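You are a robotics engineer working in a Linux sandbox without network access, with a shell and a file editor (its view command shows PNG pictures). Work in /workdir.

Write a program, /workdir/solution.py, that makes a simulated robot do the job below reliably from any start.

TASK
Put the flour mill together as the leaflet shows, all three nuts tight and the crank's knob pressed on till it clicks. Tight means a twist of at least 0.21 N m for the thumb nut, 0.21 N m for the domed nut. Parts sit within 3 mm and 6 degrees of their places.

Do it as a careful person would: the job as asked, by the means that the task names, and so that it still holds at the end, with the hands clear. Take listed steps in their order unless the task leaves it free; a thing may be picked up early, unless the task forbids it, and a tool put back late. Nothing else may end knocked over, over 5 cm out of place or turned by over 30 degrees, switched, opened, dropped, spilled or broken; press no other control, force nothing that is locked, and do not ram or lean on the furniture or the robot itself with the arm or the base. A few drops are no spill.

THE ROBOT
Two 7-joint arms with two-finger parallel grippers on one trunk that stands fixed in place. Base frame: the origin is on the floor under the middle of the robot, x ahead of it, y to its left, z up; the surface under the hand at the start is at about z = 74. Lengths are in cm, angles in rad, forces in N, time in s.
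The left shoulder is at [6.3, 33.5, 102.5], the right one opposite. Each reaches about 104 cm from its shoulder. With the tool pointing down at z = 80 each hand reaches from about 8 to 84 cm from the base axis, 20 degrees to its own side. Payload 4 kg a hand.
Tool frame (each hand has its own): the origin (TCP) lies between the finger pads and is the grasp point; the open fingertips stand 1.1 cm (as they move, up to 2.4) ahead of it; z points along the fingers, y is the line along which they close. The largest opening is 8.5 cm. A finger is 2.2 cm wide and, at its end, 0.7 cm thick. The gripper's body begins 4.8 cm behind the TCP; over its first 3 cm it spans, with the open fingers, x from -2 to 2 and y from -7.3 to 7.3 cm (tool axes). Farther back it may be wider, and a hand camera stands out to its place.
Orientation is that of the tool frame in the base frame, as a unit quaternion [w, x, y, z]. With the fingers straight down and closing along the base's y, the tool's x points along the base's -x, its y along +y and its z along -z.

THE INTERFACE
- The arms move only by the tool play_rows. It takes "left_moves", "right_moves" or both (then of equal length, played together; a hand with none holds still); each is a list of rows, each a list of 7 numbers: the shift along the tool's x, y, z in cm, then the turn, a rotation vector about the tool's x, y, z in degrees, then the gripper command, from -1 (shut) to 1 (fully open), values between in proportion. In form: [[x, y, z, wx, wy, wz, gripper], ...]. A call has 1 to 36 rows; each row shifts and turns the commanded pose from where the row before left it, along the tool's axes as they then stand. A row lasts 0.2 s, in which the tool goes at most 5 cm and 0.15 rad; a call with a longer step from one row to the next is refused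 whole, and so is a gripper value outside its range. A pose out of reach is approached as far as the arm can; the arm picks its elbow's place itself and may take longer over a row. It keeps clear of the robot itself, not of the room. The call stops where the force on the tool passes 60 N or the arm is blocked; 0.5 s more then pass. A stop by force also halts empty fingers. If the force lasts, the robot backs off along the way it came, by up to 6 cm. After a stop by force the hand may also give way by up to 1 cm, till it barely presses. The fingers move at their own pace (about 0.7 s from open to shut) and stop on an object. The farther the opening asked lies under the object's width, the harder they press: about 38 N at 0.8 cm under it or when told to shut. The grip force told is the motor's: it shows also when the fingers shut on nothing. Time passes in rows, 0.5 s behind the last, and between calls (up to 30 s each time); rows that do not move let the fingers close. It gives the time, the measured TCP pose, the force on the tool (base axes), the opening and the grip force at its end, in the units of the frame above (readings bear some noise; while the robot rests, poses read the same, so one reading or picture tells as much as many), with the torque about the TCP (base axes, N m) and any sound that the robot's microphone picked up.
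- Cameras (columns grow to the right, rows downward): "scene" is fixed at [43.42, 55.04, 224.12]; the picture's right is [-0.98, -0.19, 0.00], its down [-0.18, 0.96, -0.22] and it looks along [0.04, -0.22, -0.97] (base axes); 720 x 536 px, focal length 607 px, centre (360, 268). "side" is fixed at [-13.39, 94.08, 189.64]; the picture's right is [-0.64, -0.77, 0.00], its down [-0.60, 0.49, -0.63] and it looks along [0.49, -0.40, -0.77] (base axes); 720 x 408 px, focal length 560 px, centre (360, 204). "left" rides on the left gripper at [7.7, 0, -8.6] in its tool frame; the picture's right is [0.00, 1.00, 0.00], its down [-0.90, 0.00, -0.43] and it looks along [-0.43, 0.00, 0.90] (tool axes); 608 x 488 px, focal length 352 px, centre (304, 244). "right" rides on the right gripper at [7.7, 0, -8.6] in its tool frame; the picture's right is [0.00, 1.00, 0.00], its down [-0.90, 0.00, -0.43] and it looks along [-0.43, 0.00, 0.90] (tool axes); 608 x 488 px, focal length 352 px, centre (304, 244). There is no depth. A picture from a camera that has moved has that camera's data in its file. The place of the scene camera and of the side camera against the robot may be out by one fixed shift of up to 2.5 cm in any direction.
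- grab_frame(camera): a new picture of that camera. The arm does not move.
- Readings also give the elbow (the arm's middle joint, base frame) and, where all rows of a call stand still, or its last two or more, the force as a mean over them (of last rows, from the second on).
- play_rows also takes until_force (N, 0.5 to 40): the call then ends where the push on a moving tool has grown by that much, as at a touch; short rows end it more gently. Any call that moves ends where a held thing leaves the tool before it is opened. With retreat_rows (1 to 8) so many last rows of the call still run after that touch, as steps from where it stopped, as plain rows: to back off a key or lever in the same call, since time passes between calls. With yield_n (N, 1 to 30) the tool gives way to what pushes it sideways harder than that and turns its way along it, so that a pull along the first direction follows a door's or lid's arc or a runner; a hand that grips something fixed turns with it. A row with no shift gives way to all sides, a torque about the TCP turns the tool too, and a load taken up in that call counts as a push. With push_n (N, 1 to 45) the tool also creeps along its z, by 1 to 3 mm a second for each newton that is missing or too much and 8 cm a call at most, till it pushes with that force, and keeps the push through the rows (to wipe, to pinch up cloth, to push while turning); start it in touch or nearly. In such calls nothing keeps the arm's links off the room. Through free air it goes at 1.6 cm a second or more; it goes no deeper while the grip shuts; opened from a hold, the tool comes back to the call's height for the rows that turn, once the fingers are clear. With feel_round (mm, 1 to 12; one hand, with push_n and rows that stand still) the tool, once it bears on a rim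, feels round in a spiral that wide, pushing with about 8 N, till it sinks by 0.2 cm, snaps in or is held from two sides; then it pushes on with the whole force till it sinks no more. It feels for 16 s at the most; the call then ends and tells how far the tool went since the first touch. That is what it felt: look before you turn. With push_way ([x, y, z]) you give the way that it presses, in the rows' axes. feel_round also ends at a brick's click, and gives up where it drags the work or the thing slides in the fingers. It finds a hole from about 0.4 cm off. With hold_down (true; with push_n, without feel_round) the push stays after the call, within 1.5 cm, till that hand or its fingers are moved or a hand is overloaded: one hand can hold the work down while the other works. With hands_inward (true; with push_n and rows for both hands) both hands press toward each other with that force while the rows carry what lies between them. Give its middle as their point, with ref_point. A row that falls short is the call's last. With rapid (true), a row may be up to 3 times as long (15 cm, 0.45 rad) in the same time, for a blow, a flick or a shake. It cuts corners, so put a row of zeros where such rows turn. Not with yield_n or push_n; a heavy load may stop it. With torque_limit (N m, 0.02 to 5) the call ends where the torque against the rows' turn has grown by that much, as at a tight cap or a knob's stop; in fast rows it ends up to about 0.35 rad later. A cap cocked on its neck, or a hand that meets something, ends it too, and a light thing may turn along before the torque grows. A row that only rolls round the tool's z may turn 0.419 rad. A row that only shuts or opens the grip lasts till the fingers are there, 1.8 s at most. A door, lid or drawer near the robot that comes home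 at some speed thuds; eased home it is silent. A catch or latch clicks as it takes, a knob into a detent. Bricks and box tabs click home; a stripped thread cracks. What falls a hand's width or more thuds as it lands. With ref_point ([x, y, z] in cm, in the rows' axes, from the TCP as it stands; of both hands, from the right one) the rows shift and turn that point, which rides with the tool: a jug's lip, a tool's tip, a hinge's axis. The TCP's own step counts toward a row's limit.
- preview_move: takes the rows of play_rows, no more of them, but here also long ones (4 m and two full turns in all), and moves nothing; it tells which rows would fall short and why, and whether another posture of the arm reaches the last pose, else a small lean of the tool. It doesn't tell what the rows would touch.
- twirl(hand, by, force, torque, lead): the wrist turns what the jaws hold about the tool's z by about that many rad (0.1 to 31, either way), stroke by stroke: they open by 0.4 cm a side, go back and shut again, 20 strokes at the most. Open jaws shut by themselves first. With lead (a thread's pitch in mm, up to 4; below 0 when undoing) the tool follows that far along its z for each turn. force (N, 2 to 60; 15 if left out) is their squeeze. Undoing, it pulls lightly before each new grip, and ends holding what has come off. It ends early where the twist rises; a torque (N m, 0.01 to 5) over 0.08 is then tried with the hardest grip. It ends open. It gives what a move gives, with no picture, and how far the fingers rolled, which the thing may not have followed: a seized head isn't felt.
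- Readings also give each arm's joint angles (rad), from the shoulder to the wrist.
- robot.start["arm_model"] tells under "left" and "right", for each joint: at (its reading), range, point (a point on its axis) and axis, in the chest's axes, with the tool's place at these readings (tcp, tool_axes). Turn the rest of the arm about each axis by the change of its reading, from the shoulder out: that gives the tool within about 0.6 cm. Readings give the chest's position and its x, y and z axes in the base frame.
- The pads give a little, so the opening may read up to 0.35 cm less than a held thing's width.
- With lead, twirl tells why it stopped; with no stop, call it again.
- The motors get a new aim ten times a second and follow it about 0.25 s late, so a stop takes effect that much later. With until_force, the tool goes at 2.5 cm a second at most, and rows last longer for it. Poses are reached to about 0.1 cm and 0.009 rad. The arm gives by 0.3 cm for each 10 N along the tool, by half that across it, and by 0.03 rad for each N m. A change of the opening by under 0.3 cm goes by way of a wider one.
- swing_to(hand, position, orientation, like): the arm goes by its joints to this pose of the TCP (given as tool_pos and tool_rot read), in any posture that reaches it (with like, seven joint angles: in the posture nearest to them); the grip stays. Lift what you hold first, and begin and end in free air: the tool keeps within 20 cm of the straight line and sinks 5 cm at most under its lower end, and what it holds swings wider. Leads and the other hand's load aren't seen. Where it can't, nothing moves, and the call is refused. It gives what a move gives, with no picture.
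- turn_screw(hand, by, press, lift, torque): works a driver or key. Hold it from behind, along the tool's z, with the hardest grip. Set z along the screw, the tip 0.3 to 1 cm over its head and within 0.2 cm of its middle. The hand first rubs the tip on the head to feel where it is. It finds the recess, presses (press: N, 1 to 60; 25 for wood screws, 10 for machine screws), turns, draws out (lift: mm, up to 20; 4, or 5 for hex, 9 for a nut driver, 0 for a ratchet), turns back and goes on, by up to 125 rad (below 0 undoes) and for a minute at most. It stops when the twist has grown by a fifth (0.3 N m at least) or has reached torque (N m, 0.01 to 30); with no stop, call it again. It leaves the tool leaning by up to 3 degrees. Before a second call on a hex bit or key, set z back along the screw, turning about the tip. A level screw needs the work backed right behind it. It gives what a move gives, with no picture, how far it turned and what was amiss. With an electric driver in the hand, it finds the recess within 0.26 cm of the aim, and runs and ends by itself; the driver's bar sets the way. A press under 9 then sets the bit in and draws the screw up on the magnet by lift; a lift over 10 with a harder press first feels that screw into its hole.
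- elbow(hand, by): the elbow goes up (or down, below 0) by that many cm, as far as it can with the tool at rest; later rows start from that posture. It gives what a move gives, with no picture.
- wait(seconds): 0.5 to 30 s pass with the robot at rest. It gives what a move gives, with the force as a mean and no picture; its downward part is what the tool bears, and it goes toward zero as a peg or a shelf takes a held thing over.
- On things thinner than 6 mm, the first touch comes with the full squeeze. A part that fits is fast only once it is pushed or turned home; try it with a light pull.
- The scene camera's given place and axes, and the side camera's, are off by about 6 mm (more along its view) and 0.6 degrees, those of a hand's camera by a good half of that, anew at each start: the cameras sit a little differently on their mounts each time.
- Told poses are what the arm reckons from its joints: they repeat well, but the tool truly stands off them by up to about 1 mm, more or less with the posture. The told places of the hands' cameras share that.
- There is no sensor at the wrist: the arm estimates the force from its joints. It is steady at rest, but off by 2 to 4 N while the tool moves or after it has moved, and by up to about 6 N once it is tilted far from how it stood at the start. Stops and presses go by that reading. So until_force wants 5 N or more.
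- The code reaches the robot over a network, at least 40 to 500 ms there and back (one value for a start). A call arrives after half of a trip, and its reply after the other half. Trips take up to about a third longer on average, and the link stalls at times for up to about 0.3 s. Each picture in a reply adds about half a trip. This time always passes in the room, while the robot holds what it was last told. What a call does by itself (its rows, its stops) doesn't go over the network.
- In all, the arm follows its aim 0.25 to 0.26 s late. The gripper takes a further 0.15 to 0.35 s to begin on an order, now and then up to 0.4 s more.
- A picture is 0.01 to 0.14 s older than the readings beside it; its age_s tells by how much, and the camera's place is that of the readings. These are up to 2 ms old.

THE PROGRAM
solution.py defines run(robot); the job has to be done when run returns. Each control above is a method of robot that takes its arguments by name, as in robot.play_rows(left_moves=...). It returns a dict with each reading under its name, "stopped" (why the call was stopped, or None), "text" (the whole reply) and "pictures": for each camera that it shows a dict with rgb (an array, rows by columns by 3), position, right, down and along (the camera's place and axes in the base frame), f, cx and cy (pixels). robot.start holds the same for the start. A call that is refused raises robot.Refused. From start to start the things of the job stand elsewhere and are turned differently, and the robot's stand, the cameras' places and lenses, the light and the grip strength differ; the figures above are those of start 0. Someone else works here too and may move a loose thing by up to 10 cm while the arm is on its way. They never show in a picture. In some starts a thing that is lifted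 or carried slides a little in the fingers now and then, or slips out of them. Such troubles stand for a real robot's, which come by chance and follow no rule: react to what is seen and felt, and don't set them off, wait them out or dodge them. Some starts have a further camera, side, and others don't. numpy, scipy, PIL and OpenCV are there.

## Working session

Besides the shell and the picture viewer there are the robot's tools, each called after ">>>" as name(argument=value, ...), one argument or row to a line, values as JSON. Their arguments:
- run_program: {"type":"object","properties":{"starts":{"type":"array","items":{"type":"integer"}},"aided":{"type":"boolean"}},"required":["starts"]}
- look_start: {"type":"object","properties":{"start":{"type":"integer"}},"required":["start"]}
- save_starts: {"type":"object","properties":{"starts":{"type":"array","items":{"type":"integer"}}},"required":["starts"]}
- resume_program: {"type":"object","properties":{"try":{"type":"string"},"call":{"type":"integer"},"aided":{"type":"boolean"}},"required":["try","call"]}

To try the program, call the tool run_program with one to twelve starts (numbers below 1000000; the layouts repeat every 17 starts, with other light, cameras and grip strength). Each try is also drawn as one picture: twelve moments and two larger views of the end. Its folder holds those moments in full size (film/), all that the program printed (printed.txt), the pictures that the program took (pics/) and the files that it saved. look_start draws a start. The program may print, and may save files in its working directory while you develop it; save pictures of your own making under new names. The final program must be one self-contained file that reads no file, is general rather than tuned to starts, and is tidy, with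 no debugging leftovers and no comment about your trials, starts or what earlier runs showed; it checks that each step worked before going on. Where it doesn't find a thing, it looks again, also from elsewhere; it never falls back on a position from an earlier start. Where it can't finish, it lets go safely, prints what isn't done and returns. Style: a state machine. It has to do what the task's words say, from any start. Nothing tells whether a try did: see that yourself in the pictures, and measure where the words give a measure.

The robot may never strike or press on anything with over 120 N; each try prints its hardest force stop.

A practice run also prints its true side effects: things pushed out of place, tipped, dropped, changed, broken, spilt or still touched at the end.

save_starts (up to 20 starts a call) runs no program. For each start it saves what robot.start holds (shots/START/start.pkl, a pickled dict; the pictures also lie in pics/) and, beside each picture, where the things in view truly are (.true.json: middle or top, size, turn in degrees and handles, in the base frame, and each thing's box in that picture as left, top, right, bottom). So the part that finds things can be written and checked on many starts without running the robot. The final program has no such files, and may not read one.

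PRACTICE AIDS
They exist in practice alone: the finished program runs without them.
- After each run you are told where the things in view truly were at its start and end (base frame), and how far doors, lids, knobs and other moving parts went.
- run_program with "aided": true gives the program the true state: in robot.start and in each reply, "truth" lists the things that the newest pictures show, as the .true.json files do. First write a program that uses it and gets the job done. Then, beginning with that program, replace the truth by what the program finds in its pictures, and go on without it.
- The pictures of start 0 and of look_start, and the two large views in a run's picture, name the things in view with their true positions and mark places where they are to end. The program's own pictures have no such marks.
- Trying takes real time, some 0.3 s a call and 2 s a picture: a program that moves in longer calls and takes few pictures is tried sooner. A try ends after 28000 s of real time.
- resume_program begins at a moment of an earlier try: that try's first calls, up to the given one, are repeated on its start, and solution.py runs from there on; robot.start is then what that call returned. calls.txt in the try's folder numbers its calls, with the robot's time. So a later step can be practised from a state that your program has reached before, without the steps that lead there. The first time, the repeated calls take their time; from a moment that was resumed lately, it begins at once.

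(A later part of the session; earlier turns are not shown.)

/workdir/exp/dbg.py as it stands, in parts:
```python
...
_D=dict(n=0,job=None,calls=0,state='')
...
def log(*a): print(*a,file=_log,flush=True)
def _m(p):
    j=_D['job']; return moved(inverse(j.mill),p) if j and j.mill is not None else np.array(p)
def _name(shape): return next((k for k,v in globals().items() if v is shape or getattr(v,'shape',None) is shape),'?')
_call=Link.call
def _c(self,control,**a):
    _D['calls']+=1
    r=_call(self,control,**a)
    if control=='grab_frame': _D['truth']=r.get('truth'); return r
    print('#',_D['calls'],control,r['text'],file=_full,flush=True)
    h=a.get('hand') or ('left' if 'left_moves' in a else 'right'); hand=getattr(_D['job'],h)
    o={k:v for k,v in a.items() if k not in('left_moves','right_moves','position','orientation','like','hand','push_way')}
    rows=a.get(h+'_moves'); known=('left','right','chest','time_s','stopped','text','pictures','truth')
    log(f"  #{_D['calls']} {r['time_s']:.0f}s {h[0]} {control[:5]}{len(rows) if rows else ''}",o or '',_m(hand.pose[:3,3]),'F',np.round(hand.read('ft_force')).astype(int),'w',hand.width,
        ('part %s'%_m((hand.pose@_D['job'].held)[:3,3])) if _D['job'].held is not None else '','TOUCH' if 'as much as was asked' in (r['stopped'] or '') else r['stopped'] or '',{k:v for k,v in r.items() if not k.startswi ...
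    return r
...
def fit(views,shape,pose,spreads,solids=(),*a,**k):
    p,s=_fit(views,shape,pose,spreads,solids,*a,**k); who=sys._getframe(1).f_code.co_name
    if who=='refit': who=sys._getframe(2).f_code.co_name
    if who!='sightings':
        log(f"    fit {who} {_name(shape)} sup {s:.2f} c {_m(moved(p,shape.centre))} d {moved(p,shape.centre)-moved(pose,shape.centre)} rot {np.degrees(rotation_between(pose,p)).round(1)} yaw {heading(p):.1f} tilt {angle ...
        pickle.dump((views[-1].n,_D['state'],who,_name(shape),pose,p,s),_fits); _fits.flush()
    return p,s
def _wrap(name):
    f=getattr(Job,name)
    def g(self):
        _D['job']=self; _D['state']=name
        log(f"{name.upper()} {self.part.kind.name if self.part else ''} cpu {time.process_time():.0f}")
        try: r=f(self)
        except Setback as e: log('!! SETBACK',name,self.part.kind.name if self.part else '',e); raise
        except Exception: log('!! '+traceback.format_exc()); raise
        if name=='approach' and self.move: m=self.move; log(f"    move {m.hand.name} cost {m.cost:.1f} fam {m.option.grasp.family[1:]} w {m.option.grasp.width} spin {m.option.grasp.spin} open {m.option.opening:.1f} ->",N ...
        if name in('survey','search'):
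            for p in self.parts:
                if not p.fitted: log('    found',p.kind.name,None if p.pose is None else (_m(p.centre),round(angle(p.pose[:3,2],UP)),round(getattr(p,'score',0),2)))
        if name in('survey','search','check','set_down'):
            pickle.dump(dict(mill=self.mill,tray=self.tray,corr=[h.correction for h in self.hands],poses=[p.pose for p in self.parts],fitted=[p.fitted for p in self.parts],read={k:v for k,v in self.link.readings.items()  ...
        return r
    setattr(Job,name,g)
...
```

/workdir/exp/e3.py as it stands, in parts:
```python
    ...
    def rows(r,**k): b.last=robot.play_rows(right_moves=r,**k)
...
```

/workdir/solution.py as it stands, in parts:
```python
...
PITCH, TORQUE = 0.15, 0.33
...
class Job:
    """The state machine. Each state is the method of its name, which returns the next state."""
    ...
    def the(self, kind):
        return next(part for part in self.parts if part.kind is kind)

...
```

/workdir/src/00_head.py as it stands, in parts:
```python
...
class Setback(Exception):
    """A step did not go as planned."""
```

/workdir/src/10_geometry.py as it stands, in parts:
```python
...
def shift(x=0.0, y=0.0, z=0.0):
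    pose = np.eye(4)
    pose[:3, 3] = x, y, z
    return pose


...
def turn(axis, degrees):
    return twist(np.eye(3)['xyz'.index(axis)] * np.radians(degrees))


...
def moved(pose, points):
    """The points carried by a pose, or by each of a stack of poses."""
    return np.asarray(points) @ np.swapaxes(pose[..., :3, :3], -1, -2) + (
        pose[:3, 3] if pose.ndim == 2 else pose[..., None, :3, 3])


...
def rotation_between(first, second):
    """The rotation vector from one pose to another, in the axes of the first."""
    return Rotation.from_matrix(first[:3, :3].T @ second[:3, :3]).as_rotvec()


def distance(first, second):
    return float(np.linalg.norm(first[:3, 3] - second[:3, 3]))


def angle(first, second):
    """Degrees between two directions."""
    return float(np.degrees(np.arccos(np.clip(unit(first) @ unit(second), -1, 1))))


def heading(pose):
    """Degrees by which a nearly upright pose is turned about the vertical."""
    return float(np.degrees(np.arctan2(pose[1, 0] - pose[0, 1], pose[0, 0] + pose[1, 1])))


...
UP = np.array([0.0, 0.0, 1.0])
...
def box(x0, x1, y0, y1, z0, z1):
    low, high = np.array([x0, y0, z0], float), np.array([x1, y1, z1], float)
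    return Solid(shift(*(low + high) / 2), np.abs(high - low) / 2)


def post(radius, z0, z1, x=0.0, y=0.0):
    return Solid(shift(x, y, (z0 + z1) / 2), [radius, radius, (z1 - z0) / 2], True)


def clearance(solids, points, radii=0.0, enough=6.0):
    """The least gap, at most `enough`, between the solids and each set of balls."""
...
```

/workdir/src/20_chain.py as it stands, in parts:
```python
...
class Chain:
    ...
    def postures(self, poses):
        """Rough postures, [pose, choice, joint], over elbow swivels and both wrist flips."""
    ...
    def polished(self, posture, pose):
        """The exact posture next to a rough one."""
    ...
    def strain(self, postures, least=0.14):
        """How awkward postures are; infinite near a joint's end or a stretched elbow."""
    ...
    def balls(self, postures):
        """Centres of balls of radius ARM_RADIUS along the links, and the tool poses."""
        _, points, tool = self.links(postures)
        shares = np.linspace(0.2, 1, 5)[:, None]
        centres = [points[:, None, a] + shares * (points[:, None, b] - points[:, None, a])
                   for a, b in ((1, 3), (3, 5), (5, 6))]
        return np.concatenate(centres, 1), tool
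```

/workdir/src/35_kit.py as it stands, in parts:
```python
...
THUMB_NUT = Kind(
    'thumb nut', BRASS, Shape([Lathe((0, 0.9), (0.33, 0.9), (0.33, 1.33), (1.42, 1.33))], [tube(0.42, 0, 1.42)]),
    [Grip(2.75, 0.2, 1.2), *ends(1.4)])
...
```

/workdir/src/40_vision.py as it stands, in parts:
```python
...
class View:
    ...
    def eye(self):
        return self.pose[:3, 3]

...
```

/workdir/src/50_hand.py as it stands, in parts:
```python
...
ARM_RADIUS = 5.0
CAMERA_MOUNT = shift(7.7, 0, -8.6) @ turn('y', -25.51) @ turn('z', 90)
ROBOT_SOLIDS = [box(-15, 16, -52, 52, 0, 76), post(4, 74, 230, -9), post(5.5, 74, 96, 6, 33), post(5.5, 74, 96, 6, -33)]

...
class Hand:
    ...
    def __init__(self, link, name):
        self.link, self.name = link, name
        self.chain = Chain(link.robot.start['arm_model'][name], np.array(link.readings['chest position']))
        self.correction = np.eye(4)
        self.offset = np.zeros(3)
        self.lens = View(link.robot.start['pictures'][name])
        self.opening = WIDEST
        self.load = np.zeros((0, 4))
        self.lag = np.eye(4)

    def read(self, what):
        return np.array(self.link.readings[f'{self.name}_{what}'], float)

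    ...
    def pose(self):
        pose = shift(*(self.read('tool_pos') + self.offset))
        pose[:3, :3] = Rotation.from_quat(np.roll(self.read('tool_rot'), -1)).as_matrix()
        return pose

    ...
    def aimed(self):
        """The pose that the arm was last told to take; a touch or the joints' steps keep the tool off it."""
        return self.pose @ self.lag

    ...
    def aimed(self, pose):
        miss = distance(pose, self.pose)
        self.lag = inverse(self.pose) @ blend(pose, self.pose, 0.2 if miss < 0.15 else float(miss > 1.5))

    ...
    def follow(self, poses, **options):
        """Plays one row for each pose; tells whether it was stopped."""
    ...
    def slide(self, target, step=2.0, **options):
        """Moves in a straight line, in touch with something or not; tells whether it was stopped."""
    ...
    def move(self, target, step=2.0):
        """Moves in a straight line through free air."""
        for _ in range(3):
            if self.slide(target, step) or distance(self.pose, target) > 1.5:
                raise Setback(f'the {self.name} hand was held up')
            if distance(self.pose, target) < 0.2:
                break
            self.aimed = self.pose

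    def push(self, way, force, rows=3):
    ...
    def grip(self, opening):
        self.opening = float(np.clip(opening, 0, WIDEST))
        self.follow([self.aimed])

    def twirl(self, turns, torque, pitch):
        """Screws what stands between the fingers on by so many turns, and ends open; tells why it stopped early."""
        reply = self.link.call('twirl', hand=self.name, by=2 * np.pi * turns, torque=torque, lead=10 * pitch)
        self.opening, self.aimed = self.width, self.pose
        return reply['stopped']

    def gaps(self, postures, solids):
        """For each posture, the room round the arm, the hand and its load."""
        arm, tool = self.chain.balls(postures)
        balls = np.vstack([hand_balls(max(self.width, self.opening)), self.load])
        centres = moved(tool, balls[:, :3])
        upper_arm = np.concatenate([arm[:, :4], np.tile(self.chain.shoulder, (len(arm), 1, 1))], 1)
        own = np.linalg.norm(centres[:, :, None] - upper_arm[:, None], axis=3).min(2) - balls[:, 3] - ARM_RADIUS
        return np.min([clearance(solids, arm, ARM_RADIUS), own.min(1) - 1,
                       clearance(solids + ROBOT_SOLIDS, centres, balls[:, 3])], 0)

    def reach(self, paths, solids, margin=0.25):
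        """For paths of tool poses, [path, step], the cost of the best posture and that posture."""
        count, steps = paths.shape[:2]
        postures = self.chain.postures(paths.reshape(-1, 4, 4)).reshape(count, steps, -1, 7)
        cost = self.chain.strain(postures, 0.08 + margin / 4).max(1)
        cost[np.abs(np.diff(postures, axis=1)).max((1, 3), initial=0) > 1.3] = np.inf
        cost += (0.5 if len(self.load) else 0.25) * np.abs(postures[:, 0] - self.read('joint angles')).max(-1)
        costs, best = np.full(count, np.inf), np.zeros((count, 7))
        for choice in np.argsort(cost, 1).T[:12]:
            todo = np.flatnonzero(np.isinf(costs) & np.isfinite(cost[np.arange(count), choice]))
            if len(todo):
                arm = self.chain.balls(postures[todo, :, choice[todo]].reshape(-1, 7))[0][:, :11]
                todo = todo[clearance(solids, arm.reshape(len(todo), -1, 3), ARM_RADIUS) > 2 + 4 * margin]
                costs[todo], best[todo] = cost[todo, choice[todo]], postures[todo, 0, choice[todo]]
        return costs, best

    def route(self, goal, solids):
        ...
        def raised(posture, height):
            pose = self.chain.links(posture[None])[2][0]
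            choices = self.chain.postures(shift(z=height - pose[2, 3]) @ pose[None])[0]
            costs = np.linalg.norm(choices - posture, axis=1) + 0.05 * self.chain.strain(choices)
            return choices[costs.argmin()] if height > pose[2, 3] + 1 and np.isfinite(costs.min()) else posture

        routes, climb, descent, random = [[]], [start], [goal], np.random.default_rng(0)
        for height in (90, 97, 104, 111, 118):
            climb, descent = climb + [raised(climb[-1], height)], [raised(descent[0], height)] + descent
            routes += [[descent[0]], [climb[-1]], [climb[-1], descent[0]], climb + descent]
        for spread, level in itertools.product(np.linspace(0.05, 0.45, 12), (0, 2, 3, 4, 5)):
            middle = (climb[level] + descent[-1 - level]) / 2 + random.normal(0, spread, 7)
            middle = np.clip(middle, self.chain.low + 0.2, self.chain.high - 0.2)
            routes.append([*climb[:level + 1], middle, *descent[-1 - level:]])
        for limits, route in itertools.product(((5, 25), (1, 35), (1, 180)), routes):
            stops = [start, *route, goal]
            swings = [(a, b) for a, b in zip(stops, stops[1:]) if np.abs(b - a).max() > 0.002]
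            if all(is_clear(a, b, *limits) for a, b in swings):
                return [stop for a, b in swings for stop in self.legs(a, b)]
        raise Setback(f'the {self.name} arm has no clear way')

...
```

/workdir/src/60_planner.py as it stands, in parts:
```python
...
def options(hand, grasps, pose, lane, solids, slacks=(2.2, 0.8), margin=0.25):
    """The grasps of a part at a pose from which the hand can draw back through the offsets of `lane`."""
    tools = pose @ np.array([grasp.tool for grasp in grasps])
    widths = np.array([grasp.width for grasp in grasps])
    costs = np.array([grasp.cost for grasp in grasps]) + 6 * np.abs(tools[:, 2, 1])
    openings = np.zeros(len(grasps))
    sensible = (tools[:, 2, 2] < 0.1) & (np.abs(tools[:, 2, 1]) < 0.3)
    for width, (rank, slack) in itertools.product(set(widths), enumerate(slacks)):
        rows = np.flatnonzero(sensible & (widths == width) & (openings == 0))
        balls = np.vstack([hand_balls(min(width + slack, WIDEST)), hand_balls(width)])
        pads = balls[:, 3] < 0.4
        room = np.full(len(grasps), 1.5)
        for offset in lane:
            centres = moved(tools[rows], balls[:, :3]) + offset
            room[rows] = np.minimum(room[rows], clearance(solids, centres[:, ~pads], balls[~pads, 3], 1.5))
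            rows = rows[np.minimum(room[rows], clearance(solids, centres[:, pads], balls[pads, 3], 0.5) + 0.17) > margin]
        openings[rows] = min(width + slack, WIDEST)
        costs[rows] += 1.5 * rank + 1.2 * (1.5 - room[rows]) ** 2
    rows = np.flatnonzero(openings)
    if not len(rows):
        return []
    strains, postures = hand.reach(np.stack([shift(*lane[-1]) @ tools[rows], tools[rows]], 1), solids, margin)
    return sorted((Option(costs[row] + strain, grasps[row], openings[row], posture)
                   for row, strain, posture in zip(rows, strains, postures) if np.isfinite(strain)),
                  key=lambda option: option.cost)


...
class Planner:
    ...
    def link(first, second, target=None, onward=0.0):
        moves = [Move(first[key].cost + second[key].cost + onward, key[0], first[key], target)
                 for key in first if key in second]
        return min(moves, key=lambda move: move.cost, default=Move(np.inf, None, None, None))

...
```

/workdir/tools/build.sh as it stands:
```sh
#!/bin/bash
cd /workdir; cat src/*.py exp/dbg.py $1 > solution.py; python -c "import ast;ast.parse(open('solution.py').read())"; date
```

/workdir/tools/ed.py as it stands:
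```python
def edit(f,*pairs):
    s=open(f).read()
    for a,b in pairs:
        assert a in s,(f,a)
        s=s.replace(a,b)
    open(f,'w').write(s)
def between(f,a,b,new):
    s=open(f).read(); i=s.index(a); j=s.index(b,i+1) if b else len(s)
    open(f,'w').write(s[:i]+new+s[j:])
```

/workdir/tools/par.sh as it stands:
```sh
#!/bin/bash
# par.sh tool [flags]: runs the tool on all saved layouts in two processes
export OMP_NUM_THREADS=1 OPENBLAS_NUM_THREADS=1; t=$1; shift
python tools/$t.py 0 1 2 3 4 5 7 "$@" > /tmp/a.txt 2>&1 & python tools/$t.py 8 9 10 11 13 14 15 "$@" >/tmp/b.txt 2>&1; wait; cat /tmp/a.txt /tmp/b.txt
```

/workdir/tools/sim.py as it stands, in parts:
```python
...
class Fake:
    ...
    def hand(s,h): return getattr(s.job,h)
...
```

```bash
cd /workdir && python - <<'E'
exec(open('tools/ed.py').read())
edit('src/50_hand.py',
("""            choices = self.chain.postures(shift(z=height - pose[2, 3]) @ pose[None])[0]
            costs = np.linalg.norm(choices - posture, axis=1) + 0.05 * self.chain.strain(choices)
            return choices[costs.argmin()] if height > pose[2, 3] + 1 and np.isfinite(costs.min()) else posture
""","""            above = shift(z=height - pose[2, 3]) @ pose
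            choices = self.chain.postures(above[None])[0]
            costs = np.linalg.norm(choices - posture, axis=1) + 0.05 * self.chain.strain(choices)
            if height < pose[2, 3] + 1 or np.isinf(costs.min()):
                return posture
            return self.chain.polished(choices[costs.argmin()], above)
"""),
("((5, 25), (1, 35), (1, 180))","((5, 25), (1, 35), (0.2, 180))"),
("ROBOT_SOLIDS = [box(-15, 16, -52, 52, 0, 76), post(4, 74, 230, -9), post(5.5, 74, 96, 6, 33), post(5.5, 74, 96, 6, -33)]",
 "TRUNK = [box(-15, 16, -52, 52, 0, 76), post(4, 74, 230, -9)]"),
("""        self.correction = np.eye(4)
        self.offset""","""        x, y, _ = self.chain.shoulder
        self.body = [post(7.5, 74, 112, x, -y), post(5.5, 74, 96, x, y), *TRUNK]
        self.correction = np.eye(4)
        self.offset"""),
("clearance(solids + ROBOT_SOLIDS, centres","clearance(solids + self.body, centres"),
("""                todo = todo[clearance(solids, arm.reshape(len(todo), -1, 3), ARM_RADIUS) > 2 + 4 * margin]
""","""                room = clearance(solids + self.body[:1], arm.reshape(len(todo), -1, 3), ARM_RADIUS)
                todo = todo[room > 2 + 4 * margin]
"""))
edit('src/60_planner.py',
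("""    openings = np.zeros(len(grasps))
""","""    costs += 0.15 * np.maximum(-np.sign(hand.chain.shoulder[1]) * (tools[:, 1, 3] - 25 * tools[:, 1, 2]) - 15, 0)
    openings = np.zeros(len(grasps))
"""),
("clearance(solids, centres[:, ~pads], balls[~pads, 3], 1.5))\n            rows = rows[np.minimum(room[rows], clearance(solids, centres[:, pads], balls[pads, 3], 0.5) + 0.17) > margin]",
 "clearance(solids + hand.body, centres[:, ~pads], balls[~pads, 3], 1.5))\n            pad_room = clearance(solids, centres[:, pads], balls[pads, 3], 0.5) + 0.17\n            rows = rows[np.minimum(room[rows], pad_room) > margin]"))
edit('exp/dbg.py',
("""    r=_call(self,control,**a)
""","""    t0=time.time(); r=_call(self,control,**a); _D['w'+control]=_D.get('w'+control,0)+time.time()-t0
"""),
("cpu {time.process_time():.0f}\")","cpu {time.process_time():.0f}\",{k:round(v) for k,v in _D.items() if k[0]=='w'} if name in('choose','finish') else '')"),
("    if who!='sightings':","    if who not in('sightings','tried','fit_held'):"),
("def _wrap(name):","""_fh=fit_held
def fit_held(view,kind,pose,*a):
    p,s=_fh(view,kind,pose,*a); shape=kind.shape
    log(f"    fit inspect_load {_name(shape)} sup {s:.2f} c {_m(moved(p,shape.centre))} d {moved(p,shape.centre)-moved(pose,shape.centre)} rot {np.degrees(rotation_between(pose,p)).round(1)} yaw {heading(p):.1f} tilt {angle(p[:3,2],UP):.1f}")
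    pickle.dump((view.n,_D['state'],'inspect_load',_name(shape),pose,p,s),_fits); _fits.flush()
    return p,s
_lk=likeness
def likeness(*a):
    s=_lk(*a)
    if sys._getframe(1).f_code.co_name!='sightings': log(f'    likeness {s:.2f}')
    return s
_wg=Job.wiggle
def _w(self,c,r): log(f'    wiggle at {c:.2f} reach {r:.2f}'); return _wg(self,c,r)
Job.wiggle=_w
def _wrap(name):"""),
(",round(getattr(p,'score',0),2)",""),
("        if name in('survey','search'):\n","        if name=='carry': log('    lead_in',self.lead_in)\n        if name in('survey','search'):\n"))
E
grep -h -A4 '^RELEASE knob' runs/011_start{5,14}/log.txt | cut -c1-200; time tools/par.sh sim -v | grep -v "put together"
```

```text
RELEASE knob cpu 68
  #438 1399s l play_1  [ 0.14 -9.42 98.04] F [1 0 0] w 3.77 part [ 0.32 -9.9  94.27]  
  #439 1400s l play_5  [  0.03  -9.05 101.67] F [2 0 0] w 3.77   
!! SETBACK release knob the left hand was held up
RECOVER knob cpu 68
--
RELEASE knob cpu 82
  #841 1674s l play_1  [ 0.43 -9.63 98.9 ] F [-1  0  3] w 3.87 part [ 0.56 -9.67 95.39]  
  #842 1676s l play_5  [  0.42  -9.42 102.63] F [0 0 0] w 3.87   
!! SETBACK release knob the left hand was held up
RECOVER knob cpu 82
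0 36s calls 465 looks 106  dra:l0 bea*:l0 dra:l15 bea:l0 spi:l0 low:l0 low:r55 fee:l55 upp:l55 sto:l55 hop:l55 pil:l15 pil:l15 bri:l0 bus:l25 thu:l25 thu:l0 thu:l0 cra:l0 dom:r15 dom:l0 kno:r55 kno:l0 hit-0.1:beari:insert hit-0.1:beari:release
1 29s calls 406 looks 94  dra:l0 dra:l0 bea:l15 spi:l0 low:l25 low:r55 fee:l55 upp:l-35 sto:l-35 hop:l35 pil:l0 pil:l0 bri:l0 bus:l0 thu:l0 thu:l0 cra:l-15 dom:l0 kno:l0
2 36s calls 462 looks 103  dra:l0 dra:l0 bea:l0 spi:l0 low:l15 low:r55 fee:r55 upp:l-35 sto:l15 sto:r55 hop:l35 pil:l0 pil:l0 bri:l0 bus:l55 bus:l55 bus:l25 thu:l0 thu:l0 cra:r35 dom:l0 kno:l0 hit-0.1:beari:insert hit-0.1:beari:release
3 39s calls 419 looks 100  fee*:l15 dra:l0 dra:l0 bea:l15 spi:l0 low:l-35 fee:r55 upp:l-35 sto:l-35 hop:l35 pil:l0 pil:l0 bri:l0 bus:l0 thu:l0 thu:l0 cra:l15 cra:l15 dom:l25 dom:l0 kno:l15
4 38s calls 444 looks 100  dra:l0 dra:l15 bea:l25 spi:l0 low:l55 fee:l55 upp:l0 upp:r55 sto:l55 hop:l55 pil:l15 pil:l15 bri:l0 bus:l0 thu:l0 thu:l25 thu:l0 cra:r55 cra:l0 dom:l0 kno:l0
5 32s calls 411 looks 100  thu*:l15 dra:l15 dra:l15 bea:l35 spi:l15 low:l0 low:l55 fee:l55 upp:l55 sto:l55 hop:l35 pil:l25 pil:l15 bri:l0 bus:l15 thu:l0 thu:l0 cra:l0 dom:l25 dom:l0 kno:l15
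7 39s calls 477 looks 106  dra:l0 dra:l15 bea:l0 spi:l0 low:l0 low:r55 fee:l55 upp:l0 upp:r55 sto:l55 hop:l55 pil:l15 pil:l0 bri:l0 bus:l70 bus:l55 bus:l0 thu:r15 thu:l0 thu:l0 cra:l15 dom:l0 kno:l0 hit-0.1:beari:insert hit-0.1:beari:release
8 33s calls 457 looks 103  dra:l0 dra:l0 bea:l0 spi:l0 low:l15 low:r55 fee:l-35 upp:l-35 sto:r70 hop:l0 hop:l35 pil:l0 pil:l0 bri:l0 bus:r55 bus:l55 bus:l25 thu:l0 thu:l0 cra:l0 dom:l0 kno:l0 hit-0.1:beari:insert hit-0.1:beari:release
9 45s calls 495 looks 106  thu*:l15 dra:l15 dra:l25 bea:l0 spi:l15 low:l55 fee:l55 upp:l0 upp:l55 sto:l55 hop:l35 pil:l25 pil:l25 bri:l25 bus:l15 thu:l0 thu:l0 cra:r55 cra:l35 dom:l0 kno:r70 kno:l70 kno:l15 hit-0.1:beari:insert hit-0.1:beari:release
10 42s calls 514 looks 109  dra:l0 dra:l0 bea:l0 spi:l0 low:l15 low:r55 fee:l70 upp:l-35 sto:l15 sto:r55 hop:l35 pil:l0 pil:l0 bri:l0 bus:l0 thu:l0 thu:l0 thu:r55 thu:l0 cra:l35 dom:l55 dom:r55 dom:l0 kno:l0 hit-0.1:beari:insert hit-0.1:beari:release
11 27s calls 436 looks 103  dra:l0 dra:l0 dra:l0 bea:l0 spi:l0 low:l0 low:r55 fee:l55 upp:l-35 sto:l0 sto:l-35 hop:l35 pil:l0 pil:l0 bri:l0 bus:l0 thu:l15 thu:l0 thu:l0 cra:l0 dom:l0 kno:l0 hit-0.1:beari:insert hit-0.1:beari:release
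13 35s calls 437 looks 100  dra:l0 dra:l0 bea:l15 spi:l0 low:l-35 fee:l70 upp:l15 upp:r55 sto:l-35 hop:l35 pil:l0 pil:l0 bri:l0 bus:l0 thu:l0 thu:l0 cra:l0 cra:l0 dom:l15 dom:l0 kno:l15
14 35s calls 419 looks 97  dra:l0 dra:l0 dra:l0 bea:l0 spi:l0 low:l15 low:r55 fee:l55 upp:l55 sto:l55 hop:l35 pil:l0 pil:l0 bri:l0 bus:l0 thu:l0 thu:l0 cra:l0 dom:l0 kno:l25 hit-0.1:beari:insert hit-0.1:beari:release
15 36s calls 485 looks 109  dra:l0 dra:l15 bea:l25 spi:l0 low:l0 low:r55 fee:l55 upp:l55 sto:l0 sto:l55 hop:l55 pil:l15 pil:l0 bri:l0 bus:l70 bus:l55 bus:l0 thu:l0 thu:l15 thu:l0 cra:l0 dom:l0 kno:r70 kno:l0
real	4m15.266s
user	8m19.825s
sys	0m3.218s
```

```bash
cd /workdir && grep -A26 '^# 439 ' runs/011_start5/full.txt | grep -v "^left_\|^right_\|^chest" | cut -c1-400 | head; for r in runs/011_*; do echo $r $(stat -c %y $r/solution.py $r/v001.pkl $r/log.txt $r/film.png | cut -c12-19); done
```

```text
# 439 play_rows time_s: 1400.5
left joints allow a turn about the tool's z of: [2.443, -4.712]
# 440 play_rows time_s: 1401.9
runs/011_start1 13:18:13 13:18:23 13:28:40 00:00:00
runs/011_start11 13:17:49 13:17:58 14:04:28 00:00:00
runs/011_start14 13:18:18 13:18:26 14:21:28 00:00:00
runs/011_start3 13:17:50 13:17:59 14:14:01 00:00:00
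runs/011_start4 13:17:48 13:17:57 14:05:32 00:00:00
runs/011_start5 13:17:50 13:18:00 14:10:26 00:00:00
```

```bash
cd /workdir && python - <<'E'
exec(open('tools/ed.py').read())
edit('src/50_hand.py',("""            if self.slide(target, step) or distance(self.pose, target) > 1.5:
                raise Setback(f'the {self.name} hand was held up')
            if distance(self.pose, target) < 0.2:
                break
            self.aimed = self.pose
""","""            stopped = self.slide(target, step)
            if stopped or distance(self.pose, target) < 0.2:
                break
            self.aimed = self.pose
        if stopped or distance(self.pose, target) > 1:
            raise Setback(f'the {self.name} hand was held up')
"""))
E
cat > exp/tq.py <<'E'

_tg=Job.tighten
def _tighten(self):
    r=_tg(self); hand=self.hand
    if self.part.kind is THUMB_NUT and round(self.link.robot.start['left_tool_pos'][0]*100)%3==0:
        if self.part is self.the(THUMB_NUT):
            w=hand.width; hand.grip(0); M=[hand.read('moment')[2]]
            for d in [.5]*5+[-.5]*16+[-1.5]*4:
                p=hand.aimed@turn('z',d); hand.follow([p]*2); M.append(hand.read('moment')[2])
            log('TORQUE breakaway',np.array(M)); hand.grip(w); log('TORQUE open',hand.read('moment')[2])
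            log('TORQUE again',hand.twirl(2,TORQUE,PITCH))
        else:
            for t in (.45,.6,.8):
                log('TORQUE',t,hand.twirl(.3,t,PITCH),{k:self.link.readings.get(k) for k in('heard','fingers rolled')})
    return r
Job.tighten=_tighten
E
tools/build.sh exp/tq.py
```

```text
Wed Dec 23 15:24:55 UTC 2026
```

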